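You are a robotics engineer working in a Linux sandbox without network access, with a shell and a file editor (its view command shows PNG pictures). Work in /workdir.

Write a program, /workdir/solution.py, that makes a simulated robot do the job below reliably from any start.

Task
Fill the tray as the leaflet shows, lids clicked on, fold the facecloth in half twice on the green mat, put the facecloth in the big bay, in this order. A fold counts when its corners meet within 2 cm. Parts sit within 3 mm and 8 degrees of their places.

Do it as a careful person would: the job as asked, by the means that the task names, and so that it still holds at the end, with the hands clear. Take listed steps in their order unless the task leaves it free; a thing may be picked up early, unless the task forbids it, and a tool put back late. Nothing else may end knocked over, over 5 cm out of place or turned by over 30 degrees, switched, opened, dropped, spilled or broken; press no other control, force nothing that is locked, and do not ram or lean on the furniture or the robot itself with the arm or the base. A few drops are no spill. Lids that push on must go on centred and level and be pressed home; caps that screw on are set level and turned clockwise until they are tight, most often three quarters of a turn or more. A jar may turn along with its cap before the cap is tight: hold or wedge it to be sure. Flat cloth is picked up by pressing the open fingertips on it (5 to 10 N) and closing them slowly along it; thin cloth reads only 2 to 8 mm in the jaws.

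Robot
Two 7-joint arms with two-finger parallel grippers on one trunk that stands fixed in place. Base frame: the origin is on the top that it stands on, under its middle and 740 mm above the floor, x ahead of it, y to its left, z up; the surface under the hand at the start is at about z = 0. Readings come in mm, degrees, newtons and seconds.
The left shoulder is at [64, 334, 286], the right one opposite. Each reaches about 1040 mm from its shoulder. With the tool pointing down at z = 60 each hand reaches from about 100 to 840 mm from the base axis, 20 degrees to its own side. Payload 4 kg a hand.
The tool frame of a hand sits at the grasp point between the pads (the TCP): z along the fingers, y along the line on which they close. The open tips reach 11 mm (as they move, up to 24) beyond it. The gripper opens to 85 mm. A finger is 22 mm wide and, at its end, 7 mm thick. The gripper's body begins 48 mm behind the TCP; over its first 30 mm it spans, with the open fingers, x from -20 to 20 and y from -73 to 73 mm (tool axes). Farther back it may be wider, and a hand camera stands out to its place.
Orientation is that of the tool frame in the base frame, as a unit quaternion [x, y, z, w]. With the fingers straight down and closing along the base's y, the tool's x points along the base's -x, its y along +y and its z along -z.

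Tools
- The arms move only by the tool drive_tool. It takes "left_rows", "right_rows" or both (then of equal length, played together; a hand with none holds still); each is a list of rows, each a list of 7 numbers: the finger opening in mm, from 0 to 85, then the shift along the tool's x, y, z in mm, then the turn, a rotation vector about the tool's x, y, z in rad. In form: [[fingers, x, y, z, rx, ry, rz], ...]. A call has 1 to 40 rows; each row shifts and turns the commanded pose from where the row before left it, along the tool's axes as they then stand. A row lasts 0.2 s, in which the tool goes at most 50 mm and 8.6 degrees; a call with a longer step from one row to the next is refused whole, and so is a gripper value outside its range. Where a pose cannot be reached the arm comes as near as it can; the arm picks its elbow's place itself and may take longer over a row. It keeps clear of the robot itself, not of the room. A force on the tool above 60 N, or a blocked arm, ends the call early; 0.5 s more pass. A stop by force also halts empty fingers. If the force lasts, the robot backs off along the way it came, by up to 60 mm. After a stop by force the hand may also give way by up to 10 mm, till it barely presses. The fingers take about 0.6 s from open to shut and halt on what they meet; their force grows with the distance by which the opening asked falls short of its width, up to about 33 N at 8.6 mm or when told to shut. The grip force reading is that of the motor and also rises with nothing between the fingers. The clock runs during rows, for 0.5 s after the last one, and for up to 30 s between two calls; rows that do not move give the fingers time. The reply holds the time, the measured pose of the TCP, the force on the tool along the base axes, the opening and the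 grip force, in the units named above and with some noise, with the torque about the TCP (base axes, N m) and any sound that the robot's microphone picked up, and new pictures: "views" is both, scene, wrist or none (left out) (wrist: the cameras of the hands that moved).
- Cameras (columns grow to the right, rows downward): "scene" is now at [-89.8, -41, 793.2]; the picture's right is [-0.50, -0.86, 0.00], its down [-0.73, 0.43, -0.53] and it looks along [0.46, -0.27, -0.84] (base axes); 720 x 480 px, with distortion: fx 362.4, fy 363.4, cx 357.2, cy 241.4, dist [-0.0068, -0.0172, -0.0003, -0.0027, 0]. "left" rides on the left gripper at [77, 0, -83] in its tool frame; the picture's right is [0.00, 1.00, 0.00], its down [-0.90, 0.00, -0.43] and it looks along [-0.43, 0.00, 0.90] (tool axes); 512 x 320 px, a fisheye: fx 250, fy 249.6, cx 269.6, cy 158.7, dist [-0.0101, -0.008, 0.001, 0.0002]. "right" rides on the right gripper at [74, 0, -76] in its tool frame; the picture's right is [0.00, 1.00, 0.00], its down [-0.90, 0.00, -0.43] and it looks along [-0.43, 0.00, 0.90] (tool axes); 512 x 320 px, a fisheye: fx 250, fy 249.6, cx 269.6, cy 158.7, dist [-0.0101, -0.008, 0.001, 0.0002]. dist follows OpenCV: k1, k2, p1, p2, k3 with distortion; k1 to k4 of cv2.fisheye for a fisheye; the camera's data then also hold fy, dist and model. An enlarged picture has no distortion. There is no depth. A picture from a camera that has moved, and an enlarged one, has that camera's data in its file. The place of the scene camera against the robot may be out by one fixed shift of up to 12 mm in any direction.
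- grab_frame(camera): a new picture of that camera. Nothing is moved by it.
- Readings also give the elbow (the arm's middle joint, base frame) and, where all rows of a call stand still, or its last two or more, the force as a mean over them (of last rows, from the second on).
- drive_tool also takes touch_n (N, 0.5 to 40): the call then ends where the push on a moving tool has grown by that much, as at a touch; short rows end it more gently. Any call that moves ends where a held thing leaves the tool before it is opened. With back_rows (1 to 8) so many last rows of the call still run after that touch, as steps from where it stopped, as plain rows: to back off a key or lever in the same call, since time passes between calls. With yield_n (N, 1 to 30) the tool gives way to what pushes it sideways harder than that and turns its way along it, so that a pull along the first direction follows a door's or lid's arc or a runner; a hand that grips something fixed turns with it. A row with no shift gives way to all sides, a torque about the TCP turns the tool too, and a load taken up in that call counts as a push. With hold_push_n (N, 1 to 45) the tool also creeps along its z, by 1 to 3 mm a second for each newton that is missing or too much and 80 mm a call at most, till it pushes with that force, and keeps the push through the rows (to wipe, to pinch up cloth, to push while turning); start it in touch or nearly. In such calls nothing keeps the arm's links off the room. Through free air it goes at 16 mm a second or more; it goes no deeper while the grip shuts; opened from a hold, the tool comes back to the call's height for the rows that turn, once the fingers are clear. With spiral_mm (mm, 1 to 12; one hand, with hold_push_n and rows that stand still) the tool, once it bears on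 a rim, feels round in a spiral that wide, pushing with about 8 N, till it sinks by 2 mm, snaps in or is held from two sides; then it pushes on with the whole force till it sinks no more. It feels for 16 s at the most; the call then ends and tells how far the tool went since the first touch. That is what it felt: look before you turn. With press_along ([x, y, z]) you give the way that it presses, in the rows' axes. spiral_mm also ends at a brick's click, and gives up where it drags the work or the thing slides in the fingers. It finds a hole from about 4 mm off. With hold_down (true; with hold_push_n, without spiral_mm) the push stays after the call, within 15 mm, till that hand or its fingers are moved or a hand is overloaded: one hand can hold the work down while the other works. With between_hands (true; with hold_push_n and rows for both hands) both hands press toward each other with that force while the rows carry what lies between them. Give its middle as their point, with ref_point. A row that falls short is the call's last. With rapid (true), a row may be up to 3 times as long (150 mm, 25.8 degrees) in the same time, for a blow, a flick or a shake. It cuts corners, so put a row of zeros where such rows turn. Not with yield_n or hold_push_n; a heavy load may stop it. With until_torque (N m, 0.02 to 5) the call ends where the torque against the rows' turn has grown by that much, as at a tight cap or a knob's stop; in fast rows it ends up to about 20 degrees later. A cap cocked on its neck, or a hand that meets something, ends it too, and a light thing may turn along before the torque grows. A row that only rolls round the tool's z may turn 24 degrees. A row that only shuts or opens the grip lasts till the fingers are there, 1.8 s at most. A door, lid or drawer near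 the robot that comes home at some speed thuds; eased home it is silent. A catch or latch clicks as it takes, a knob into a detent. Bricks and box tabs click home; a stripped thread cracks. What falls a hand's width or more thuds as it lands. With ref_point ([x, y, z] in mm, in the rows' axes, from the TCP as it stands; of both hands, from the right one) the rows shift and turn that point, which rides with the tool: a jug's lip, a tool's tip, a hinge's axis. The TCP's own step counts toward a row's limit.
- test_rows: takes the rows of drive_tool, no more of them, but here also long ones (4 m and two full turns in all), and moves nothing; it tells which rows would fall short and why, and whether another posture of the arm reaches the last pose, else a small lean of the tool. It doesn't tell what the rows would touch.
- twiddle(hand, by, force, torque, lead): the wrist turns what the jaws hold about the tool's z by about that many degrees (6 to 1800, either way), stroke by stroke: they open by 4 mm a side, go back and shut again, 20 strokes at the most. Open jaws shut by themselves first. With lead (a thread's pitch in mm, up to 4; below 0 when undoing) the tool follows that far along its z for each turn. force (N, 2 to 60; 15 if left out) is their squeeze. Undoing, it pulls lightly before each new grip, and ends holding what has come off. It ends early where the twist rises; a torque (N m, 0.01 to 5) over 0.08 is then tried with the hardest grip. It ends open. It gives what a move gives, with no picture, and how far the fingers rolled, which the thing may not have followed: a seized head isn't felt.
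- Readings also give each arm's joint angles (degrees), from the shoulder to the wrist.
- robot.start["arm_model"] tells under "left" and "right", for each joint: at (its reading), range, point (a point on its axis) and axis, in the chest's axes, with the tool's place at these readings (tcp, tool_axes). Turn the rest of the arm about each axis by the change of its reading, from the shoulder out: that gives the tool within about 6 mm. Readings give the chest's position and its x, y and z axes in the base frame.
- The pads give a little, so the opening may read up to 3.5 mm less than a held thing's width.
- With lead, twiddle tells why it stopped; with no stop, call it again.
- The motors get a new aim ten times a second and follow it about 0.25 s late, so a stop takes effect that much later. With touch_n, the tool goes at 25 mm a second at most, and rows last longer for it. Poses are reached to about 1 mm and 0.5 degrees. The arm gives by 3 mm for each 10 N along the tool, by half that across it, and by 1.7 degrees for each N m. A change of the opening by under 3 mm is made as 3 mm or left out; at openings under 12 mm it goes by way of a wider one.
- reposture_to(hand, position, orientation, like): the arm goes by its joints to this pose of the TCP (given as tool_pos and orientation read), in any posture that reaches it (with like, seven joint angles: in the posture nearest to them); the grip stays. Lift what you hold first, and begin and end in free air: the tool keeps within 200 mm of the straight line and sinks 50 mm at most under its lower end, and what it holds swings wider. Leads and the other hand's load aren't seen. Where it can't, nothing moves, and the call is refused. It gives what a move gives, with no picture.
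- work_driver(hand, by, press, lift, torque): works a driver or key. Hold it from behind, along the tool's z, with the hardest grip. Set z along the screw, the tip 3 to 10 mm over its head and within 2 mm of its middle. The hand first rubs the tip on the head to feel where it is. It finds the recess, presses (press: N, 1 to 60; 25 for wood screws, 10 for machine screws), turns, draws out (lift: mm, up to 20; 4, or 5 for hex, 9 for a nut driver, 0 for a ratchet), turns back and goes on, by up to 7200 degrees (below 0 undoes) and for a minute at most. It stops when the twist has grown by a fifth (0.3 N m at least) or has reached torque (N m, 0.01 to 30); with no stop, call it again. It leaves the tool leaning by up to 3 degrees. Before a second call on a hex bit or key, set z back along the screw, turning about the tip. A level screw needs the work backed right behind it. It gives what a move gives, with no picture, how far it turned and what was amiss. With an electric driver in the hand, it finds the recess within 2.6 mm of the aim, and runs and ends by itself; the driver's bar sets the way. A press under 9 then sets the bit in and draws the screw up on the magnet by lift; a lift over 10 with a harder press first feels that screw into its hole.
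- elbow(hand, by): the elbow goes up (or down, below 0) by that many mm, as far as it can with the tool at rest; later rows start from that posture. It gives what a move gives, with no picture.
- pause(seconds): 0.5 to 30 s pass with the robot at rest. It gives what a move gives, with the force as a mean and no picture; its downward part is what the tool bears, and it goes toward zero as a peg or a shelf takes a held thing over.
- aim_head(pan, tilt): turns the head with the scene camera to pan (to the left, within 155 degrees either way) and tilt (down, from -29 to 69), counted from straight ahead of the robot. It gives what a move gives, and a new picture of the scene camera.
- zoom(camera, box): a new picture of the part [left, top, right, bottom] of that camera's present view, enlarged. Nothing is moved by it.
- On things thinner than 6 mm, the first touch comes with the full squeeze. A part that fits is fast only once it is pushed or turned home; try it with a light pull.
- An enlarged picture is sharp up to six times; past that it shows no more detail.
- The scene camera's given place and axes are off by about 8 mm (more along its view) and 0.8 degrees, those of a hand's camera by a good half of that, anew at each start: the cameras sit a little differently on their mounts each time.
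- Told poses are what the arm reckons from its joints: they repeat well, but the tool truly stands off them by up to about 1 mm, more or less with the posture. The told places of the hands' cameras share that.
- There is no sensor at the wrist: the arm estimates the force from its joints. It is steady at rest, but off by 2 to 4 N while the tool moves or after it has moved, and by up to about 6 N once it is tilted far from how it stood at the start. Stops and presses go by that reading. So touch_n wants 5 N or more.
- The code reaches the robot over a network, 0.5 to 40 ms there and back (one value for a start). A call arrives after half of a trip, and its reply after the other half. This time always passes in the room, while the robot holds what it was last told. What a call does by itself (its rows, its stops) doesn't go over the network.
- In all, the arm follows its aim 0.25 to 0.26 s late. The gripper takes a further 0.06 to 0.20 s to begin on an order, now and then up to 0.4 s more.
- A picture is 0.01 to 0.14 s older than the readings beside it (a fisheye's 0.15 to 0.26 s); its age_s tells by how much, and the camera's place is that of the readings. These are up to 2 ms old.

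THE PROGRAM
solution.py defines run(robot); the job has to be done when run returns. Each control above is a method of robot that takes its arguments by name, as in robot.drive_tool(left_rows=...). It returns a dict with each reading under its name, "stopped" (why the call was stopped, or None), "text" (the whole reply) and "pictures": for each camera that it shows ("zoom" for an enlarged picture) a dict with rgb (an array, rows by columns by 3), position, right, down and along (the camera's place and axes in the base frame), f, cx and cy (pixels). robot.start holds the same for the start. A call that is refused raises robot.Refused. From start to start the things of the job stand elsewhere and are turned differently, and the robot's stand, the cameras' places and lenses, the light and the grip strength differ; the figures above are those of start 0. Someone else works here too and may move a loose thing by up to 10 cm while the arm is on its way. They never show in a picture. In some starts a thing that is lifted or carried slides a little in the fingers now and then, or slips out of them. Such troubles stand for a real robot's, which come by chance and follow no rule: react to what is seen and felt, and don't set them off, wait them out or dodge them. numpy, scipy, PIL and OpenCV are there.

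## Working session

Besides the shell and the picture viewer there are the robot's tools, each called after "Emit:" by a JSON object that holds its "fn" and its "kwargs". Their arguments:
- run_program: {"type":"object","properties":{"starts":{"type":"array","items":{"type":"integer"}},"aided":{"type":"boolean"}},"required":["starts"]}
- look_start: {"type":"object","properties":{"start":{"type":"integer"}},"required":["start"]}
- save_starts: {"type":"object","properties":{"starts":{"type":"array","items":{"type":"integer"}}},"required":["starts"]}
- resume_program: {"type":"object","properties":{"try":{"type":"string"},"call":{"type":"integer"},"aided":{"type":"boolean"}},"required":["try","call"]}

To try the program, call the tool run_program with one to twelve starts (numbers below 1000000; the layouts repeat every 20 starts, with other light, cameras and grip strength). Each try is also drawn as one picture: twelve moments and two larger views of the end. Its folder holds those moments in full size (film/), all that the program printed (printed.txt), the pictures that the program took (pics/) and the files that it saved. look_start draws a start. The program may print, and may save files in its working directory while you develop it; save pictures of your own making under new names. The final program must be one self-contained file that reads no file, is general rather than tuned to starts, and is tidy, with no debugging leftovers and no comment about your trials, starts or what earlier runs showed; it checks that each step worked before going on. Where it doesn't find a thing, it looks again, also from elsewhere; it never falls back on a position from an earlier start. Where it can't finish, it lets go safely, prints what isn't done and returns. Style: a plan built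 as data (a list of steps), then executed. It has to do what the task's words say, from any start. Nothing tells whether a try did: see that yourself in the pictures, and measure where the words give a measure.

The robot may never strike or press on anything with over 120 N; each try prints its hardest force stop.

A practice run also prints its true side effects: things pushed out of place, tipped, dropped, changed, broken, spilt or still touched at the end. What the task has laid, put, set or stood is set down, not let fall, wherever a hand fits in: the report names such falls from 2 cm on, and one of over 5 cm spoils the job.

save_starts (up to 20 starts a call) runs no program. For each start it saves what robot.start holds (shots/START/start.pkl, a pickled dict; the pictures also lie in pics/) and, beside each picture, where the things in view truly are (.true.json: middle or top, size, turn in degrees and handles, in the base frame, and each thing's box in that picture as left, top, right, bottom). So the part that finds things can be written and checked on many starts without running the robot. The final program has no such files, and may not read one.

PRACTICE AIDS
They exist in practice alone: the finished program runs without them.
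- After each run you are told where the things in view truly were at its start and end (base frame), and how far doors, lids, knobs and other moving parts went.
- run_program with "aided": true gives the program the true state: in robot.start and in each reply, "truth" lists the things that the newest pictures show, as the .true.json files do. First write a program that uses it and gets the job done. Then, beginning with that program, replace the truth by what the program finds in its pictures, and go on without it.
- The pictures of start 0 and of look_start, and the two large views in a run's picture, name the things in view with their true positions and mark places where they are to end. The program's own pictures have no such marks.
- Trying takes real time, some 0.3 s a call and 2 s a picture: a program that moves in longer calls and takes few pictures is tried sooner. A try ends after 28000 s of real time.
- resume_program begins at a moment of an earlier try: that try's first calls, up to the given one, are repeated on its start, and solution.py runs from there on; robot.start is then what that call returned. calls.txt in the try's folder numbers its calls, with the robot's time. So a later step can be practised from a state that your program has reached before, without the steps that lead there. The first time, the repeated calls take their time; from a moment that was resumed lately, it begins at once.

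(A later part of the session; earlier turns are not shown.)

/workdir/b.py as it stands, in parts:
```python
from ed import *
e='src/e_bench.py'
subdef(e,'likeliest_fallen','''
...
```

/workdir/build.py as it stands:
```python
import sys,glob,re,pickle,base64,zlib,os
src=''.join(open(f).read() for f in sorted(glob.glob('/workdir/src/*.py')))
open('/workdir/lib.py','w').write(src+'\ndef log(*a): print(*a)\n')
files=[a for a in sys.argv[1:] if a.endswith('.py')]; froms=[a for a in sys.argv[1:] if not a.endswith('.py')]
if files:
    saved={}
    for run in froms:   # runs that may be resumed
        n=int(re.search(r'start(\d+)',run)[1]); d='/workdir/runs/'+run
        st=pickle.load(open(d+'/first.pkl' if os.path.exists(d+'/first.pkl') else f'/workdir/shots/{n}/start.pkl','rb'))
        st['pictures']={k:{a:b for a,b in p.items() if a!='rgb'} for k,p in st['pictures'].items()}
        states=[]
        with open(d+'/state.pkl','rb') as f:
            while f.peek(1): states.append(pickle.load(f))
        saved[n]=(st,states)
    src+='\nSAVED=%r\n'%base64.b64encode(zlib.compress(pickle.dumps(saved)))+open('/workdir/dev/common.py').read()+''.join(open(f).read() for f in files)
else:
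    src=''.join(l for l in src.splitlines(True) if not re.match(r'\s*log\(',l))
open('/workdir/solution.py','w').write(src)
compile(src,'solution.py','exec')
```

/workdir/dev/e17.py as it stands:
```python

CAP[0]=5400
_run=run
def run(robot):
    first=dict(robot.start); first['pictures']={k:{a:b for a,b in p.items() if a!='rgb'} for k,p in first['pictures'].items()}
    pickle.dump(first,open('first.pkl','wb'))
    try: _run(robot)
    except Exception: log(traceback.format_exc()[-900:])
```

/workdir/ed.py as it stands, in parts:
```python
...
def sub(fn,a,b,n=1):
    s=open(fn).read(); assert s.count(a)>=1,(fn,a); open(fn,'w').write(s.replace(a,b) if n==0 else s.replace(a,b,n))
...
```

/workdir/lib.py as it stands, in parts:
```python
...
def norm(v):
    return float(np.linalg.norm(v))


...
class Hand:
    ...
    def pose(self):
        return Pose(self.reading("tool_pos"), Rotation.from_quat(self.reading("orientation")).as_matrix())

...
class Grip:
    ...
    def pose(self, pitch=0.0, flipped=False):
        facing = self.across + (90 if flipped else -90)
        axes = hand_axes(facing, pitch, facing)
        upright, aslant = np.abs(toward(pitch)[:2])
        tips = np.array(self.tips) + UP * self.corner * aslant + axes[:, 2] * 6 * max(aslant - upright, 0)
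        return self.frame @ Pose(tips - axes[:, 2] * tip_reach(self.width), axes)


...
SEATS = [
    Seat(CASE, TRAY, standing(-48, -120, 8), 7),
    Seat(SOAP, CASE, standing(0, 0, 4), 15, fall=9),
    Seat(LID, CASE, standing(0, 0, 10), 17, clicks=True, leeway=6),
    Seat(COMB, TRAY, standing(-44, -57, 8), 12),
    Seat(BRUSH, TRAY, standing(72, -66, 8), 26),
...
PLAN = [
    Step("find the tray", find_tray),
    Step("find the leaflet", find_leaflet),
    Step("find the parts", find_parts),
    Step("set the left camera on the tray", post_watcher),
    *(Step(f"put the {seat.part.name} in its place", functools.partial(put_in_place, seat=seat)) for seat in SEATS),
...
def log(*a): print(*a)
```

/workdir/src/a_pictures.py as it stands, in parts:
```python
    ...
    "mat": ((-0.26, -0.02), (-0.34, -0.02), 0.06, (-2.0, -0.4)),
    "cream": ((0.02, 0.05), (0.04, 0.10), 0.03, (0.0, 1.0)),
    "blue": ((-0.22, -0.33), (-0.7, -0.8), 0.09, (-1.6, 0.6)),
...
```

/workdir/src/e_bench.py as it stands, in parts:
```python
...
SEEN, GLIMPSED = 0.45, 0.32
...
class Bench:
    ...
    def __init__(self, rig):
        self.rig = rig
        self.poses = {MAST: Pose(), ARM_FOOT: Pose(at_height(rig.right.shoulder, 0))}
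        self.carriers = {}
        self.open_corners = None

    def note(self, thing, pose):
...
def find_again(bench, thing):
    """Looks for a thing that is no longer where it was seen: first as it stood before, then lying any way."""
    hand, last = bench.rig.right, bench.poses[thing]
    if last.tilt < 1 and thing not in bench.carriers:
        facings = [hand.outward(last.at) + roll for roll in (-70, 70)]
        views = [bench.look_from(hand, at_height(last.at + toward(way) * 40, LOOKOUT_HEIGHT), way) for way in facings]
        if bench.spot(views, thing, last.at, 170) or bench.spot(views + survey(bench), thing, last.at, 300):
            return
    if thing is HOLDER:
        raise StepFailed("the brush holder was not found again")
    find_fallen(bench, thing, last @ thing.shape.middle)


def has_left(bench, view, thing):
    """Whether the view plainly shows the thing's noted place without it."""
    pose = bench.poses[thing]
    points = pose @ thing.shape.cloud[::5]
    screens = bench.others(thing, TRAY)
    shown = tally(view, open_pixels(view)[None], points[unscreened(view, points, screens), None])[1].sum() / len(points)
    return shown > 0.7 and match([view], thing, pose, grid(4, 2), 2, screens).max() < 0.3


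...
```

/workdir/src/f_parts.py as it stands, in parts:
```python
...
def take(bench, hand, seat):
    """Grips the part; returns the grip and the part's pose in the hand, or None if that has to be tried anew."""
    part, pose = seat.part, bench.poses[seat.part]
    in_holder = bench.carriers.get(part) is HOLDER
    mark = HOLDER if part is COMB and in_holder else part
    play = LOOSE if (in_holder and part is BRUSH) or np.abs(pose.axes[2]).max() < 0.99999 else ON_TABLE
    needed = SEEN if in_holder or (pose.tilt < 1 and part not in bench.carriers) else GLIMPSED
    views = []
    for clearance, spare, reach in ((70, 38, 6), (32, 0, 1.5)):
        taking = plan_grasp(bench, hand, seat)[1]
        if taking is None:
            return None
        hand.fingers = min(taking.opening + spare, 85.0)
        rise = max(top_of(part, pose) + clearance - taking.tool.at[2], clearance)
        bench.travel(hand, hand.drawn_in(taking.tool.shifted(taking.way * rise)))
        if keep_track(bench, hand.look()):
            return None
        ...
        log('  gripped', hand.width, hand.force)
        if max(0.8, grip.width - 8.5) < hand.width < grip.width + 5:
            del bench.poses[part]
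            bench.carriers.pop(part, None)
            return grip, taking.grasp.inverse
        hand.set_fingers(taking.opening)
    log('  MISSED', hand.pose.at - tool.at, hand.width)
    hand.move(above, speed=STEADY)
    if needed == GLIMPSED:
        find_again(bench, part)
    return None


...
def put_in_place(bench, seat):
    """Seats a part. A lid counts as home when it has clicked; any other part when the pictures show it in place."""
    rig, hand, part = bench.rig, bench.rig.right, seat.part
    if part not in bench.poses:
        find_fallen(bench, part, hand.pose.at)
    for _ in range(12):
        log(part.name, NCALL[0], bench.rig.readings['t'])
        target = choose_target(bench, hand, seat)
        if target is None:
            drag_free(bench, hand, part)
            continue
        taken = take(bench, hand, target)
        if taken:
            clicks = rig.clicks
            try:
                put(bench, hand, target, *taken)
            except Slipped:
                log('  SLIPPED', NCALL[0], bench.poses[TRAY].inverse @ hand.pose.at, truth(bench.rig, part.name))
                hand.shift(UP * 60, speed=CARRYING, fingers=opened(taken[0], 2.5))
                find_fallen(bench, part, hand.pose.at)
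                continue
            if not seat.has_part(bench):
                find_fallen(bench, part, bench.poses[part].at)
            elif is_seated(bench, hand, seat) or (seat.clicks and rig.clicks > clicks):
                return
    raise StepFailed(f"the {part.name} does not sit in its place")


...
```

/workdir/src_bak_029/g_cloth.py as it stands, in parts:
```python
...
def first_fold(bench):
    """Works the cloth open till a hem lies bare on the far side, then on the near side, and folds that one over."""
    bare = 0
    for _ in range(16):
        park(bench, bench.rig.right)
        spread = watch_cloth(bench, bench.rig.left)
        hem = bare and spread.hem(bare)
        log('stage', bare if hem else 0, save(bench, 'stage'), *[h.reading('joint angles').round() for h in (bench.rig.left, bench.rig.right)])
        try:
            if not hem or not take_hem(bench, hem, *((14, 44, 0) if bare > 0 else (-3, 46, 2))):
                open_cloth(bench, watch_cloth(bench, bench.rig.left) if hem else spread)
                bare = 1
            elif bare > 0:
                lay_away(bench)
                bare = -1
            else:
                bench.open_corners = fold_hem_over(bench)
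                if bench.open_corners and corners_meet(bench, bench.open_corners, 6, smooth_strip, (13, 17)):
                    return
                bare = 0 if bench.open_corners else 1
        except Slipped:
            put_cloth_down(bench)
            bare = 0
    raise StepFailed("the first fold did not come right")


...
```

```bash
cd /workdir; cat > a.py <<'EOF'
from ed import *
sub('src/a_pictures.py','"cream": ((0.02, 0.05)','"cream": ((0.005, 0.04)')
F='src/f_parts.py'
sub(F,'''    needed = SEEN if in_holder or (pose.tilt < 1 and part not in bench.carriers) else GLIMPSED
''','''    has_fallen = not in_holder and (pose.tilt > 1 or part in bench.carriers)
    needed = GLIMPSED if has_fallen or mark in bench.faint else SEEN
''')
sub(F,'((70, 38, 6), (32, 0, 1.5))','((70, 38, 2 if has_fallen else 6), (32, 0, 1.5))')
sub(F,'''    if needed == GLIMPSED:
        find_again(bench, part)''','''    if needed == GLIMPSED:
        find_again(bench, mark)''')
sub(F,'for _ in range(12):','for _ in range(16):')
F='src/e_bench.py'
sub(F,'''        self.carriers = {}
''','''        self.carriers = {}
        self.faint = set()
''')
sub(F,'''thing, last.at, 300):
            return''','''thing, last.at, 300):
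            if norm(bench.poses[thing].at - last.at) < 5:
                bench.faint.add(thing)
            return''')
sub(F,'''screens).max() < 0.3
''','''screens).max() < (0.2 if thing in bench.faint else 0.3)
''')
EOF
python3 a.py; cat m1.py | head -30; python3 build.py dev/e17.py; python3 lint.py; (time python3 m1.py) 2>&1 | tail -8
```

```text
from mock import *
import time
M=S.standing(173,-251,0,-45); stage=[0]
def paint():
    n=S.NCALL[0]
    import traceback; st=[f.name for f in traceback.extract_stack()]
    r=S.rectangle(-100,50,0,140,3) if n<40 else S.rectangle(-130,170,10,160,3)
    if 'corner_gap' in st and 'second_fold' in st: r=S.rectangle(-130,20,10,160,3)
    if 'corner_gap' in st and 'stow_cloth' in st: r=S.rectangle(255,405,-15,135,3)
    return [M@r]
b=bench_at('015_start18','park_right',paint); b.poses[S.MAT]=M
def sm1(b): S.smooth_strip(b,b.open_corners)
def sm2(b): S.smooth_square(b,b.open_corners)
for f in (S.first_fold,sm1,S.second_fold,sm2,S.stow_cloth): S.TAG[0]=f.__name__; f(b); print(f.__name__,S.NCALL,b.rig.readings['t'],time.time()-S.T0)
b.rig.right.fingers=0; b.rig.right.stay(1); S.put_cloth_down(b)
  File "/workdir/m1.py", line 13, in sm2
    def sm2(b): S.smooth_square(b,b.open_corners)
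                ~~~~~~~~~~~~~~~^^^^^^^^^^^^^^^^^^
TypeError: smooth_square() missing 1 required positional argument: 'lift'

real	0m9.663s
user	0m9.426s
sys	0m0.607s
```

```bash
cd /workdir; sed -i 's/S.smooth_square(b,b.open_corners)/S.smooth_square(b,b.open_corners[0],36)/' m1.py; cat > dev/e20.py <<'EOF'

CAP[0]=2600
_run=run
PLAN[:]=[s for s in PLAN if 'in its place' not in s.name and 'parts' not in s.name]
SEATS.clear()
def run(robot):
    first=dict(robot.start); first['pictures']={k:{a:b for a,b in p.items() if a!='rgb'} for k,p in first['pictures'].items()}
    pickle.dump(first,open('first.pkl','wb'))
    try: _run(robot)
    except Exception: log(traceback.format_exc()[-500:])
EOF
python3 build.py dev/e20.py; python3 m1.py 2>&1 | tail -8
```

```text
sm2 [159] 318.29999999999995 9.306849241256714
Traceback (most recent call last):
  File "/workdir/m1.py", line 14, in <module>
    for f in (S.first_fold,sm1,S.second_fold,sm2,S.stow_cloth): S.TAG[0]=f.__name__; f(b); print(f.__name__,S.NCALL,b.rig.readings['t'],time.time()-S.T0)
                                                                                     ~^^^
  File "/workdir/solution.py", line 2429, in stow_cloth
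    raise StepFailed("the facecloth does not lie within the big bay")
S.StepFailed: the facecloth does not lie within the big bay
```

Emit:
{"fn": "run_program", "kwargs": {"starts": [172,173,174,175,176,177,178,179,180,181,182,183], "aided": true}}

```text
start 172: the program ran to its end; ended at 631 s after 255 calls; force stops 0; side effects: face towel is still touched; picture: runs/035_start172/film.png
truly, at the start (base frame, mm): soap case middle [645.0, -754.0, 10.0], turned 18.0 degrees; soap bar middle [489.0, -608.0, 12.0], turned -124.0 degrees; pocket comb middle [649.0, -570.0, 25.0], turned 45.0 degrees; toothbrush middle [586.0, -633.0, 68.0], turned -45.0 degrees; toothpaste tube middle [542.0, -825.0, 45.0], turned -63.0 degrees; balm stick middle [430.0, -668.0, 26.0], turned -74.0 degrees; soap case lid middle [704.0, -644.0, 11.0], turned -33.0 degrees; toothbrush cap middle [650.0, -449.0, 32.0], turned 142.0 degrees; balm cap middle [593.0, -521.0, 11.0], turned -121.0 degrees; facecloth middle [187.0, -161.0, 23.0], its own corners [[164.0, -38.0, 9.0], [219.0, -179.0, 3.0], [249.0, -121.0, 3.0], [62.0, -149.0, 4.0]], 24% lying open; green mat top [173.0, -251.0, 0.0], turned -45.0 degrees; big bay top [444.0, -440.0, 8.0], turned -45.0 degrees; tray middle [400.0, -484.0, 17.0], turned -45.0 degrees; brush holder middle [630.0, -589.0, 15.0], turned -45.0 degrees; wash set leaflet middle [676.0, -239.0, 133.0], turned -46.0 degrees
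truly, at the end (base frame, mm): soap case middle [645.0, -754.0, 10.0], turned 18.0 degrees; soap bar middle [489.0, -608.0, 12.0], turned -124.0 degrees; pocket comb middle [649.0, -570.0, 25.0], turned 45.0 degrees; toothbrush middle [586.0, -633.0, 68.0], turned -45.0 degrees; toothpaste tube middle [542.0, -825.0, 45.0], turned -63.0 degrees; balm stick middle [430.0, -668.0, 26.0], turned -74.0 degrees; soap case lid middle [704.0, -644.0, 11.0], turned -33.0 degrees; toothbrush cap middle [650.0, -449.0, 32.0], turned 142.0 degrees; balm cap middle [593.0, -521.0, 11.0], turned -121.0 degrees; facecloth middle [293.0, -377.0, 23.0], its own corners [[323.0, -389.0, 4.0], [341.0, -388.0, 14.0], [364.0, -401.0, 23.0], [369.0, -418.0, 32.0]], 24% lying open; green mat top [173.0, -251.0, 0.0], turned -45.0 degrees; big bay top [444.0, -440.0, 8.0], turned -45.0 degrees; tray middle [400.0, -484.0, 17.0], turned -45.0 degrees; brush holder middle [630.0, -589.0, 15.0], turned -45.0 degrees; wash set leaflet middle [676.0, -239.0, 133.0], turned -46.0 degrees
Could not fold it in half again: the corners of the second fold do not meet.

start 173: the program ran to its end; ended at 562 s after 219 calls; force stops 0; side effects: face towel is still touched; picture: runs/035_start173/film.png
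truly, at the start (base frame, mm): soap case middle [467.0, -686.0, 10.0], turned 18.0 degrees; soap bar middle [573.0, -604.0, 12.0], turned -143.0 degrees; pocket comb middle [667.0, -604.0, 25.0], turned 46.0 degrees; toothbrush middle [605.0, -668.0, 68.0], turned -44.0 degrees; toothpaste tube middle [609.0, -745.0, 45.0], turned -151.0 degrees; balm stick middle [497.0, -582.0, 26.0], turned 7.0 degrees; soap case lid middle [627.0, -514.0, 11.0], turned -105.0 degrees; toothbrush cap middle [541.0, -861.0, 32.0], turned 18.0 degrees; balm cap middle [520.0, -761.0, 11.0], turned -77.0 degrees; facecloth middle [117.0, -166.0, 23.0], its own corners [[134.0, -100.0, 19.0], [152.0, -177.0, 2.0], [210.0, -166.0, 14.0], [-24.0, -177.0, 5.0]], 23% lying open; green mat top [173.0, -251.0, 0.0], turned -45.0 degrees; big bay top [444.0, -440.0, 8.0], turned -45.0 degrees; wash set leaflet middle [625.0, -194.0, 133.0], turned -37.0 degrees
truly, at the end (base frame, mm): soap case middle [467.0, -686.0, 10.0], turned 18.0 degrees; soap bar middle [573.0, -604.0, 12.0], turned -143.0 degrees; pocket comb middle [667.0, -604.0, 25.0], turned 46.0 degrees; toothbrush middle [605.0, -668.0, 68.0], turned -44.0 degrees; toothpaste tube middle [609.0, -745.0, 45.0], turned -151.0 degrees; balm stick middle [497.0, -582.0, 26.0], turned 7.0 degrees; soap case lid middle [627.0, -514.0, 11.0], turned -105.0 degrees; toothbrush cap middle [541.0, -861.0, 32.0], turned 18.0 degrees; balm cap middle [520.0, -761.0, 11.0], turned -77.0 degrees; facecloth middle [180.0, -251.0, 46.0], its own corners [[19.0, -106.0, 40.0], [284.0, -189.0, 6.0], [284.0, -405.0, 83.0], [215.0, -195.0, 3.0]], 31% lying open; green mat top [173.0, -251.0, 0.0], turned -45.0 degrees; big bay top [444.0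, -440.0, 8.0], turned -45.0 degrees; tray middle [400.0, -484.0, 17.0], turned -45.0 degrees; wash set leaflet middle [625.0, -194.0, 133.0], turned -37.0 degrees; brush holder middle [648.0, -624.0, 15.0], turned -44.0 degrees
Could not fold it in half again: the corners of the second fold do not meet.

start 174: the program ran to its end; ended at 528 s after 212 calls; force stops 0; side effects: face towel is still touched; picture: runs/035_start174/film.png
truly, at the start (base frame, mm): soap case middle [697.0, -695.0, 10.0], turned -177.0 degrees; soap bar middle [435.0, -701.0, 12.0], turned -16.0 degrees; pocket comb middle [712.0, -540.0, 25.0], turned 42.0 degrees; toothbrush middle [647.0, -600.0, 68.0], turned -48.0 degrees; toothpaste tube middle [620.0, -800.0, 45.0], turned -151.0 degrees; balm stick middle [540.0, -769.0, 26.0], turned 32.0 degrees; soap case lid middle [617.0, -509.0, 11.0], turned 24.0 degrees; toothbrush cap middle [348.0, -729.0, 32.0], turned 111.0 degrees; balm cap middle [468.0, -632.0, 11.0], turned 138.0 degrees; facecloth middle [131.0, -173.0, 23.0], its own corners [[149.0, -75.0, 3.0], [163.0, -192.0, 2.0], [192.0, -128.0, 3.0], [-3.0, -191.0, 3.0]], 24% lying open; green mat top [173.0, -251.0, 0.0], turned -45.0 degrees; big bay top [444.0, -440.0, 8.0], turned -45.0 degrees; wash set leaflet middle [586.0, -222.0, 133.0], turned -42.0 degrees; tray middle [400.0, -484.0, 17.0], turned -45.0 degrees
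truly, at the end (base frame, mm): soap case middle [697.0, -695.0, 10.0], turned -177.0 degrees; soap bar middle [435.0, -701.0, 12.0], turned -16.0 degrees; pocket comb middle [712.0, -540.0, 25.0], turned 42.0 degrees; toothbrush middle [647.0, -600.0, 68.0], turned -48.0 degrees; toothpaste tube middle [620.0, -800.0, 45.0], turned -151.0 degrees; balm stick middle [540.0, -769.0, 26.0], turned 32.0 degrees; soap case lid middle [617.0, -509.0, 11.0], turned 24.0 degrees; toothbrush cap middle [348.0, -729.0, 32.0], turned 111.0 degrees; balm cap middle [468.0, -632.0, 11.0], turned 138.0 degrees; facecloth middle [307.0, -372.0, 33.0], its own corners [[360.0, -314.0, 3.0], [375.0, -304.0, 9.0], [293.0, -444.0, 32.0], [276.0, -330.0, 30.0]], 19% lying open; green mat top [173.0, -251.0, 0.0], turned -45.0 degrees; big bay top [444.0, -440.0, 8.0], turned -45.0 degrees; tray middle [400.0, -484.0, 17.0], turned -45.0 degrees; wash set leaflet middle [586.0, -222.0, 133.0], turned -42.0 degrees; brush holder middle [692.0, -558.0, 15.0], turned -48.0 degrees

start 175: the program ran to its end; ended at 589 s after 241 calls; force stops 0; side effects: face towel is still touched; picture: runs/035_start175/film.png
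truly, at the start (base frame, mm): soap case middle [481.0, -649.0, 10.0], turned 41.0 degrees; soap bar middle [520.0, -774.0, 12.0], turned -137.0 degrees; pocket comb middle [676.0, -572.0, 25.0], turned 36.0 degrees; toothbrush middle [604.0, -625.0, 68.0], turned -54.0 degrees; toothpaste tube middle [742.0, -637.0, 45.0], turned 90.0 degrees; balm stick middle [496.0, -853.0, 26.0], turned 14.0 degrees; soap case lid middle [558.0, -549.0, 11.0], turned 49.0 degrees; toothbrush cap middle [617.0, -718.0, 32.0], turned -36.0 degrees; balm cap middle [346.0, -711.0, 11.0], turned -114.0 degrees; facecloth middle [183.0, -225.0, 20.0], its own corners [[195.0, -157.0, 19.0], [221.0, -231.0, 2.0], [237.0, -175.0, 3.0], [44.0, -266.0, 4.0]], 24% lying open; green mat top [173.0, -251.0, 0.0], turned -45.0 degrees; big bay top [444.0, -440.0, 8.0], turned -45.0 degrees; wash set leaflet middle [607.0, -143.0, 133.0], turned -52.0 degrees; tray middle [400.0, -484.0, 17.0], turned -45.0 degrees; brush holder middle [654.0, -588.0, 15.0], turned -54.0 degrees
truly, at the end (base frame, mm): soap case middle [481.0, -649.0, 10.0], turned 41.0 degrees; soap bar middle [520.0, -774.0, 12.0], turned -137.0 degrees; pocket comb middle [676.0, -572.0, 25.0], turned 36.0 degrees; toothbrush middle [604.0, -625.0, 68.0], turned -54.0 degrees; toothpaste tube middle [742.0, -637.0, 45.0], turned 90.0 degrees; balm stick middle [496.0, -853.0, 26.0], turned 14.0 degrees; soap case lid middle [558.0, -549.0, 11.0], turned 49.0 degrees; toothbrush cap middle [617.0, -718.0, 32.0], turned -36.0 degrees; balm cap middle [346.0, -711.0, 11.0], turned -114.0 degrees; facecloth middle [265.0, -338.0, 24.0], its own corners [[321.0, -398.0, 67.0], [303.0, -284.0, 3.0], [297.0, -200.0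, 9.0], [303.0, -382.0, 80.0]], 36% lying open; green mat top [173.0, -251.0, 0.0], turned -45.0 degrees; big bay top [444.0, -440.0, 8.0], turned -45.0 degrees; tray middle [400.0, -484.0, 17.0], turned -45.0 degrees; wash set leaflet middle [607.0, -143.0, 133.0], turned -52.0 degrees; brush holder middle [654.0, -588.0, 15.0], turned -54.0 degrees

start 176: the program ran to its end; ended at 574 s after 223 calls; force stops 0; side effects: face towel is still touched; picture: runs/035_start176/film.png
truly, at the start (base frame, mm): soap case middle [554.0, -848.0, 10.0], turned -148.0 degrees; soap bar middle [546.0, -563.0, 12.0], turned 131.0 degrees; pocket comb middle [652.0, -585.0, 25.0], turned 45.0 degrees; toothbrush middle [589.0, -648.0, 68.0], turned -45.0 degrees; toothpaste tube middle [511.0, -666.0, 45.0], turned -1.0 degrees; balm stick middle [445.0, -710.0, 26.0], turned 110.0 degrees; soap case lid middle [730.0, -673.0, 11.0], turned 160.0 degrees; toothbrush cap middle [588.0, -761.0, 32.0], turned 4.0 degrees; balm cap middle [622.0, -471.0, 11.0], turned -123.0 degrees; facecloth middle [199.0, -187.0, 22.0], its own corners [[240.0, -123.0, 9.0], [235.0, -207.0, 2.0], [270.0, -146.0, 3.0], [54.0, -198.0, 3.0]], 24% lying open; green mat top [173.0, -251.0, 0.0], turned -45.0 degrees; big bay top [444.0, -440.0, 8.0], turned -45.0 degrees; wash set leaflet middle [556.0, -137.0, 133.0], turned -37.0 degrees; tray middle [400.0, -484.0, 17.0], turned -45.0 degrees
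truly, at the end (base frame, mm): soap case middle [554.0, -848.0, 10.0], turned -148.0 degrees; soap bar middle [546.0, -563.0, 12.0], turned 131.0 degrees; pocket comb middle [652.0, -585.0, 25.0], turned 45.0 degrees; toothbrush middle [589.0, -648.0, 68.0], turned -45.0 degrees; toothpaste tube middle [511.0, -666.0, 45.0], turned -1.0 degrees; balm stick middle [445.0, -710.0, 26.0], turned 110.0 degrees; soap case lid middle [730.0, -673.0, 11.0], turned 160.0 degrees; toothbrush cap middle [588.0, -761.0, 32.0], turned 4.0 degrees; balm cap middle [622.0, -471.0, 11.0], turned -123.0 degrees; facecloth middle [338.0, -115.0, 182.0], its own corners [[235.0, 2.0, 51.0], [439.0, -210.0, 37.0], [420.0, -215.0, 270.0], [248.0, -17.0, 271.0]], 9% lying open; green mat top [173.0, -251.0, 0.0], turned -45.0 degrees; big bay top [444.0, -440.0, 8.0], turned -45.0 degrees; wash set leaflet middle [556.0, -137.0, 133.0], turned -37.0 degrees; tray middle [400.0, -484.0, 17.0], turned -45.0 degrees

start 177: the program ran to its end; ended at 597 s after 235 calls; force stops 0; side effects: face towel is still touched; picture: runs/035_start177/film.png
truly, at the start (base frame, mm): soap case middle [490.0, -744.0, 10.0], turned 166.0 degrees; soap bar middle [502.0, -601.0, 12.0], turned 18.0 degrees; pocket comb middle [676.0, -600.0, 25.0], turned 45.0 degrees; toothbrush middle [612.0, -662.0, 68.0], turned -45.0 degrees; toothpaste tube middle [732.0, -698.0, 45.0], turned -26.0 degrees; balm stick middle [618.0, -793.0, 26.0], turned -28.0 degrees; soap case lid middle [610.0, -537.0, 11.0], turned 54.0 degrees; toothbrush cap middle [393.0, -728.0, 32.0], turned -127.0 degrees; balm cap middle [642.0, -706.0, 11.0], turned 52.0 degrees; facecloth middle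 [127.0, -192.0, 25.0], its own corners [[146.0, -89.0, 3.0], [164.0, -211.0, 3.0], [191.0, -154.0, 3.0], [-4.0, -209.0, 3.0]], 23% lying open; green mat top [173.0, -251.0, 0.0], turned -45.0 degrees; big bay top [444.0, -440.0, 8.0], turned -45.0 degrees; tray middle [400.0, -484.0, 17.0], turned -45.0 degrees; wash set leaflet middle [648.0, -215.0, 133.0], turned -29.0 degrees
truly, at the end (base frame, mm): soap case middle [490.0, -744.0, 10.0], turned 166.0 degrees; soap bar middle [502.0, -601.0, 12.0], turned 18.0 degrees; pocket comb middle [676.0, -600.0, 25.0], turned 45.0 degrees; toothbrush middle [612.0, -662.0, 68.0], turned -45.0 degrees; toothpaste tube middle [732.0, -698.0, 45.0], turned -26.0 degrees; balm stick middle [618.0, -793.0, 26.0], turned -28.0 degrees; soap case lid middle [610.0, -537.0, 11.0], turned 54.0 degrees; toothbrush cap middle [393.0, -728.0, 32.0], turned -127.0 degrees; balm cap middle [642.0, -706.0, 11.0], turned 52.0 degrees; facecloth middle [215.0, -48.0, 12.0], its own corners [[138.0, -77.0, 3.0], [222.0, 54.0, 4.0], [322.0, -137.0, 14.0], [303.0, -156.0, 3.0]], 38% lying open; green mat top [173.0, -251.0, 0.0], turned -45.0 degrees; big bay top [444.0, -440.0, 8.0], turned -45.0 degrees; tray middle [400.0, -484.0, 17.0], turned -45.0 degrees; wash set leaflet middle [648.0, -215.0, 133.0], turned -29.0 degrees
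Could not fold it in half again: the corners of the second fold do not meet.

start 178: the program ran to its end; ended at 489 s after 181 calls; force stops 0; side effects: face towel is still touched; picture: runs/035_start178/film.png
truly, at the start (base frame, mm): soap case middle [484.0, -693.0, 10.0], turned 36.0 degrees; soap bar middle [568.0, -541.0, 12.0], turned 154.0 degrees; pocket comb middle [675.0, -565.0, 25.0], turned 47.0 degrees; toothbrush middle [615.0, -630.0, 68.0], turned -43.0 degrees; toothpaste tube middle [576.0, -716.0, 45.0], turned -153.0 degrees; balm stick middle [519.0, -837.0, 26.0], turned 16.0 degrees; soap case lid middle [694.0, -646.0, 11.0], turned -136.0 degrees; toothbrush cap middle [523.0, -625.0, 32.0], turned -43.0 degrees; balm cap middle [553.0, -767.0, 11.0], turned -104.0 degrees; facecloth middle [131.0, -196.0, 23.0], its own corners [[156.0, -103.0, 6.0], [170.0, -212.0, 3.0], [186.0, -154.0, 3.0], [0.0, -202.0, 3.0]], 21% lying open; green mat top [173.0, -251.0, 0.0], turned -45.0 degrees; big bay top [444.0, -440.0, 8.0], turned -45.0 degrees; wash set leaflet middle [566.0, -174.0, 133.0], turned -29.0 degrees; tray middle [400.0, -484.0, 17.0], turned -45.0 degrees; brush holder middle [657.0, -585.0, 15.0], turned -43.0 degrees
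truly, at the end (base frame, mm): soap case middle [484.0, -693.0, 10.0], turned 36.0 degrees; soap bar middle [568.0, -541.0, 12.0], turned 154.0 degrees; pocket comb middle [675.0, -565.0, 25.0], turned 47.0 degrees; toothbrush middle [615.0, -630.0, 68.0], turned -43.0 degrees; toothpaste tube middle [576.0, -716.0, 45.0], turned -153.0 degrees; balm stick middle [519.0, -837.0, 26.0], turned 16.0 degrees; soap case lid middle [694.0, -646.0, 11.0], turned -136.0 degrees; toothbrush cap middle [523.0, -625.0, 32.0], turned -43.0 degrees; balm cap middle [553.0, -767.0, 11.0], turned -104.0 degrees; facecloth middle [205.0, -86.0, 10.0], its own corners [[174.0, 119.0, 3.0], [213.0, -40.0, 2.0], [149.0, -275.0, 3.0], [359.0, -111.0, 6.0]], 53% lying open; green mat top [173.0, -251.0, 0.0], turned -45.0 degrees; big bay top [444.0, -440.0, 8.0], turned -45.0 degrees; tray middle [400.0, -484.0, 17.0], turned -45.0 degrees; wash set leaflet middle [566.0, -174.0, 133.0], turned -29.0 degrees

start 179: the program ran to its end; ended at 581 s after 230 calls; force stops 0; side effects: face towel is still touched; picture: runs/035_start179/film.png
truly, at the start (base frame, mm): soap case middle [428.0, -692.0, 10.0], turned 64.0 degrees; soap bar middle [514.0, -754.0, 12.0], turned -24.0 degrees; pocket comb middle [683.0, -572.0, 25.0], turned 40.0 degrees; toothbrush middle [615.0, -629.0, 68.0], turned -50.0 degrees; toothpaste tube middle [518.0, -876.0, 45.0], turned 163.0 degrees; balm stick middle [551.0, -813.0, 26.0], turned 57.0 degrees; soap case lid middle [709.0, -743.0, 11.0], turned -45.0 degrees; toothbrush cap middle [523.0, -608.0, 32.0], turned 72.0 degrees; balm cap middle [599.0, -825.0, 11.0], turned -86.0 degrees; facecloth middle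 [117.0, -156.0, 22.0], its own corners [[142.0, -83.0, 15.0], [156.0, -175.0, 3.0], [187.0, -123.0, 3.0], [-22.0, -162.0, 3.0]], 24% lying open; green mat top [173.0, -251.0, 0.0], turned -45.0 degrees; big bay top [444.0, -440.0, 8.0], turned -45.0 degrees; wash set leaflet middle [620.0, -208.0, 133.0], turned -45.0 degrees; tray middle [400.0, -484.0, 17.0], turned -45.0 degrees
truly, at the end (base frame, mm): soap case middle [428.0, -692.0, 10.0], turned 64.0 degrees; soap bar middle [514.0, -754.0, 12.0], turned -24.0 degrees; pocket comb middle [683.0, -572.0, 25.0], turned 40.0 degrees; toothbrush middle [615.0, -629.0, 68.0], turned -50.0 degrees; toothpaste tube middle [518.0, -876.0, 45.0], turned 163.0 degrees; balm stick middle [551.0, -813.0, 26.0], turned 57.0 degrees; soap case lid middle [709.0, -743.0, 11.0], turned -45.0 degrees; toothbrush cap middle [523.0, -608.0, 32.0], turned 72.0 degrees; balm cap middle [599.0, -825.0, 11.0], turned -86.0 degrees; facecloth middle [324.0, -129.0, 170.0], its own corners [[428.0, -207.0, 25.0], [436.0, -211.0, 278.0], [251.0, -22.0, 275.0], [236.0, 0.0, 36.0]], 12% lying open; green mat top [173.0, -251.0, 0.0], turned -45.0 degrees; big bay top [444.0, -440.0, 8.0], turned -45.0 degrees; wash set leaflet middle [620.0, -208.0, 133.0], turned -45.0 degrees; tray middle [400.0, -484.0, 17.0], turned -45.0 degrees

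start 180: the program ran to its end; ended at 591 s after 247 calls; force stops 0; side effects: face towel is still touched; picture: runs/035_start180/film.png
truly, at the start (base frame, mm): soap case middle [451.0, -696.0, 10.0], turned 165.0 degrees; soap bar middle [649.0, -738.0, 12.0], turned 161.0 degrees; pocket comb middle [645.0, -601.0, 25.0], turned 45.0 degrees; toothbrush middle [582.0, -664.0, 68.0], turned -45.0 degrees; toothpaste tube middle [745.0, -601.0, 45.0], turned 160.0 degrees; balm stick middle [549.0, -762.0, 26.0], turned 20.0 degrees; soap case lid middle [627.0, -503.0, 11.0], turned 29.0 degrees; toothbrush cap middle [511.0, -811.0, 32.0], turned -115.0 degrees; balm cap middle [526.0, -600.0, 11.0], turned 88.0 degrees; facecloth middle [205.0, -238.0, 22.0], its own corners [[247.0, -168.0, 12.0], [242.0, -257.0, 2.0], [291.0, -222.0, 3.0], [63.0, -239.0, 3.0]], 24% lying open; green mat top [173.0, -251.0, 0.0], turned -45.0 degrees; big bay top [444.0, -440.0, 8.0], turned -45.0 degrees; tray middle [400.0, -484.0, 17.0], turned -45.0 degrees; brush holder middle [626.0, -620.0, 15.0], turned -45.0 degrees; wash set leaflet middle [649.0, -260.0, 133.0], turned -38.0 degrees
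truly, at the end (base frame, mm): soap case middle [451.0, -696.0, 10.0], turned 165.0 degrees; soap bar middle [649.0, -738.0, 12.0], turned 161.0 degrees; pocket comb middle [645.0, -601.0, 25.0], turned 45.0 degrees; toothbrush middle [582.0, -664.0, 68.0], turned -45.0 degrees; toothpaste tube middle [745.0, -601.0, 45.0], turned 160.0 degrees; balm stick middle [549.0, -762.0, 26.0], turned 20.0 degrees; soap case lid middle [627.0, -503.0, 11.0], turned 29.0 degrees; toothbrush cap middle [511.0, -811.0, 32.0], turned -115.0 degrees; balm cap middle [526.0, -600.0, 11.0], turned 88.0 degrees; facecloth middle [280.0, -338.0, 27.0], its own corners [[326.0, -395.0, 68.0], [301.0, -286.0, 3.0], [298.0, -210.0, 25.0], [306.0, -380.0, 83.0]], 29% lying open; green mat top [173.0, -251.0, 0.0], turned -45.0 degrees; big bay top [444.0, -440.0, 8.0], turned -45.0 degrees; tray middle [400.0, -484.0, 17.0], turned -45.0 degrees; wash set leaflet middle [649.0, -260.0, 133.0], turned -38.0 degrees; brush holder middle [626.0, -620.0, 15.0], turned -45.0 degrees
Could not fold it in half again: the corners of the second fold do not meet.

start 181: the program ran to its end; ended at 597 s after 248 calls; force stops 0; side effects: none; picture: runs/035_start181/film.png
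truly, at the start (base frame, mm): soap case middle [489.0, -744.0, 10.0], turned -19.0 degrees; soap bar middle [476.0, -626.0, 12.0], turned 48.0 degrees; pocket comb middle [714.0, -501.0, 25.0], turned 42.0 degrees; toothbrush middle [648.0, -560.0, 68.0], turned -48.0 degrees; toothpaste tube middle [535.0, -660.0, 45.0], turned 161.0 degrees; balm stick middle [566.0, -812.0, 26.0], turned -52.0 degrees; soap case lid middle [798.0, -573.0, 11.0], turned 29.0 degrees; toothbrush cap middle [395.0, -692.0, 32.0], turned 159.0 degrees; balm cap middle [631.0, -651.0, 11.0], turned 28.0 degrees; facecloth middle [143.0, -178.0, 21.0], its own corners [[129.0, -112.0, 22.0], [180.0, -174.0, 2.0], [165.0, -120.0, 3.0], [18.0, -249.0, 6.0]], 24% lying open; green mat top [173.0, -251.0, 0.0], turned -45.0 degrees; big bay top [444.0, -440.0, 8.0], turned -45.0 degrees; tray middle [400.0, -484.0, 17.0], turned -45.0 degrees; wash set leaflet middle [630.0, -140.0, 133.0], turned -40.0 degrees; brush holder middle [694.0, -519.0, 15.0], turned -48.0 degrees
truly, at the end (base frame, mm): soap case middle [489.0, -744.0, 10.0], turned -19.0 degrees; soap bar middle [476.0, -626.0, 12.0], turned 48.0 degrees; pocket comb middle [714.0, -501.0, 25.0], turned 42.0 degrees; toothbrush middle [648.0, -560.0, 68.0], turned -48.0 degrees; toothpaste tube middle [535.0, -660.0, 45.0], turned 161.0 degrees; balm stick middle [566.0, -812.0, 26.0], turned -52.0 degrees; soap case lid middle [798.0, -573.0, 11.0], turned 29.0 degrees; toothbrush cap middle [395.0, -692.0, 32.0], turned 159.0 degrees; balm cap middle [631.0, -651.0, 11.0], turned 28.0 degrees; facecloth middle [248.0, -201.0, 6.0], its own corners [[193.0, -48.0, 20.0], [203.0, -44.0, 3.0], [404.0, -261.0, 8.0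], [395.0, -249.0, 12.0]], 52% lying open; green mat top [173.0, -251.0, 0.0], turned -45.0 degrees; big bay top [444.0, -440.0, 8.0], turned -45.0 degrees; wash set leaflet middle [630.0, -140.0, 133.0], turned -40.0 degrees; tray middle [400.0, -484.0, 17.0], turned -45.0 degrees; brush holder middle [694.0, -519.0, 15.0], turned -48.0 degrees
Could not put the facecloth in the big bay: the facecloth's corners do not meet in the big bay.

start 182: the program ran to its end; ended at 606 s after 237 calls; force stops 0; side effects: face towel is still touched; picture: runs/035_start182/film.png
truly, at the start (base frame, mm): soap case middle [435.0, -702.0, 10.0], turned -146.0 degrees; soap bar middle [595.0, -874.0, 12.0], turned -51.0 degrees; pocket comb middle [631.0, -599.0, 25.0], turned 48.0 degrees; toothbrush middle [572.0, -666.0, 68.0], turned -42.0 degrees; toothpaste tube middle [609.0, -502.0, 45.0], turned -21.0 degrees; balm stick middle [707.0, -724.0, 26.0], turned 53.0 degrees; soap case lid middle [552.0, -564.0, 11.0], turned -145.0 degrees; toothbrush cap middle [698.0, -651.0, 32.0], turned 70.0 degrees; balm cap middle [490.0, -610.0, 11.0], turned 170.0 degrees; facecloth middle [112.0, -214.0, 21.0], its own corners [[109.0, -142.0, 18.0], [152.0, -211.0, 2.0], [170.0, -147.0, 3.0], [-18.0, -282.0, 5.0]], 24% lying open; green mat top [173.0, -251.0, 0.0], turned -45.0 degrees; big bay top [444.0, -440.0, 8.0], turned -45.0 degrees; tray middle [400.0, -484.0, 17.0], turned -45.0 degrees; wash set leaflet middle [668.0, -296.0, 133.0], turned -46.0 degrees; brush holder middle [613.0, -619.0, 15.0], turned -42.0 degrees
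truly, at the end (base frame, mm): soap case middle [435.0, -702.0, 10.0], turned -146.0 degrees; soap bar middle [595.0, -874.0, 12.0], turned -51.0 degrees; pocket comb middle [631.0, -599.0, 25.0], turned 48.0 degrees; toothbrush middle [572.0, -666.0, 68.0], turned -42.0 degrees; toothpaste tube middle [609.0, -502.0, 45.0], turned -21.0 degrees; balm stick middle [707.0, -724.0, 26.0], turned 53.0 degrees; soap case lid middle [552.0, -564.0, 11.0], turned -145.0 degrees; toothbrush cap middle [698.0, -651.0, 32.0], turned 70.0 degrees; balm cap middle [490.0, -610.0, 11.0], turned 170.0 degrees; facecloth middle [281.0, -362.0, 29.0], its own corners [[320.0, -381.0, 65.0], [317.0, -381.0, 82.0], [328.0, -268.0, 3.0], [229.0, -222.0, 3.0]], 34% lying open; green mat top [173.0, -251.0, 0.0], turned -45.0 degrees; big bay top [444.0, -440.0, 8.0], turned -45.0 degrees; tray middle [400.0, -484.0, 17.0], turned -45.0 degrees; wash set leaflet middle [668.0, -296.0, 133.0], turned -46.0 degrees; brush holder middle [613.0, -619.0, 15.0], turned -42.0 degrees

start 183: the program ran to its end; ended at 562 s after 230 calls; force stops 0; side effects: face towel is still touched; picture: runs/035_start183/film.png
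truly, at the start (base frame, mm): soap case middle [610.0, -789.0, 10.0], turned -41.0 degrees; soap bar middle [439.0, -735.0, 12.0], turned 168.0 degrees; pocket comb middle [627.0, -637.0, 25.0], turned 41.0 degrees; toothbrush middle [559.0, -695.0, 68.0], turned -49.0 degrees; toothpaste tube middle [720.0, -729.0, 45.0], turned 119.0 degrees; balm stick middle [691.0, -682.0, 26.0], turned 130.0 degrees; soap case lid middle [579.0, -547.0, 11.0], turned 67.0 degrees; toothbrush cap middle [394.0, -682.0, 32.0], turned 125.0 degrees; balm cap middle [744.0, -649.0, 11.0], turned 90.0 degrees; facecloth middle [186.0, -208.0, 22.0], its own corners [[202.0, -138.0, 18.0], [224.0, -219.0, 2.0], [253.0, -166.0, 3.0], [41.0, -217.0, 5.0]], 23% lying open; green mat top [173.0, -251.0, 0.0], turned -45.0 degrees; big bay top [444.0, -440.0, 8.0], turned -45.0 degrees; tray middle [400.0, -484.0, 17.0], turned -45.0 degrees; brush holder middle [606.0, -654.0, 15.0], turned -49.0 degrees; wash set leaflet middle [609.0, -259.0, 133.0], turned -48.0 degrees
truly, at the end (base frame, mm): soap case middle [610.0, -789.0, 10.0], turned -41.0 degrees; soap bar middle [439.0, -735.0, 12.0], turned 168.0 degrees; pocket comb middle [627.0, -637.0, 25.0], turned 41.0 degrees; toothbrush middle [559.0, -695.0, 68.0], turned -49.0 degrees; toothpaste tube middle [720.0, -729.0, 45.0], turned 119.0 degrees; balm stick middle [691.0, -682.0, 26.0], turned 130.0 degrees; soap case lid middle [579.0, -547.0, 11.0], turned 67.0 degrees; toothbrush cap middle [394.0, -682.0, 32.0], turned 125.0 degrees; balm cap middle [744.0, -649.0, 11.0], turned 90.0 degrees; facecloth middle [254.0, -200.0, 7.0], its own corners [[407.0, -265.0, 4.0], [206.0, -44.0, 6.0], [190.0, -53.0, 17.0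], [397.0, -264.0, 15.0]], 47% lying open; green mat top [173.0, -251.0, 0.0], turned -45.0 degrees; big bay top [444.0, -440.0, 8.0], turned -45.0 degrees; tray middle [400.0, -484.0, 17.0], turned -45.0 degrees; wash set leaflet middle [609.0, -259.0, 133.0], turned -48.0 degrees; brush holder middle [606.0, -654.0, 15.0], turned -49.0 degrees
```

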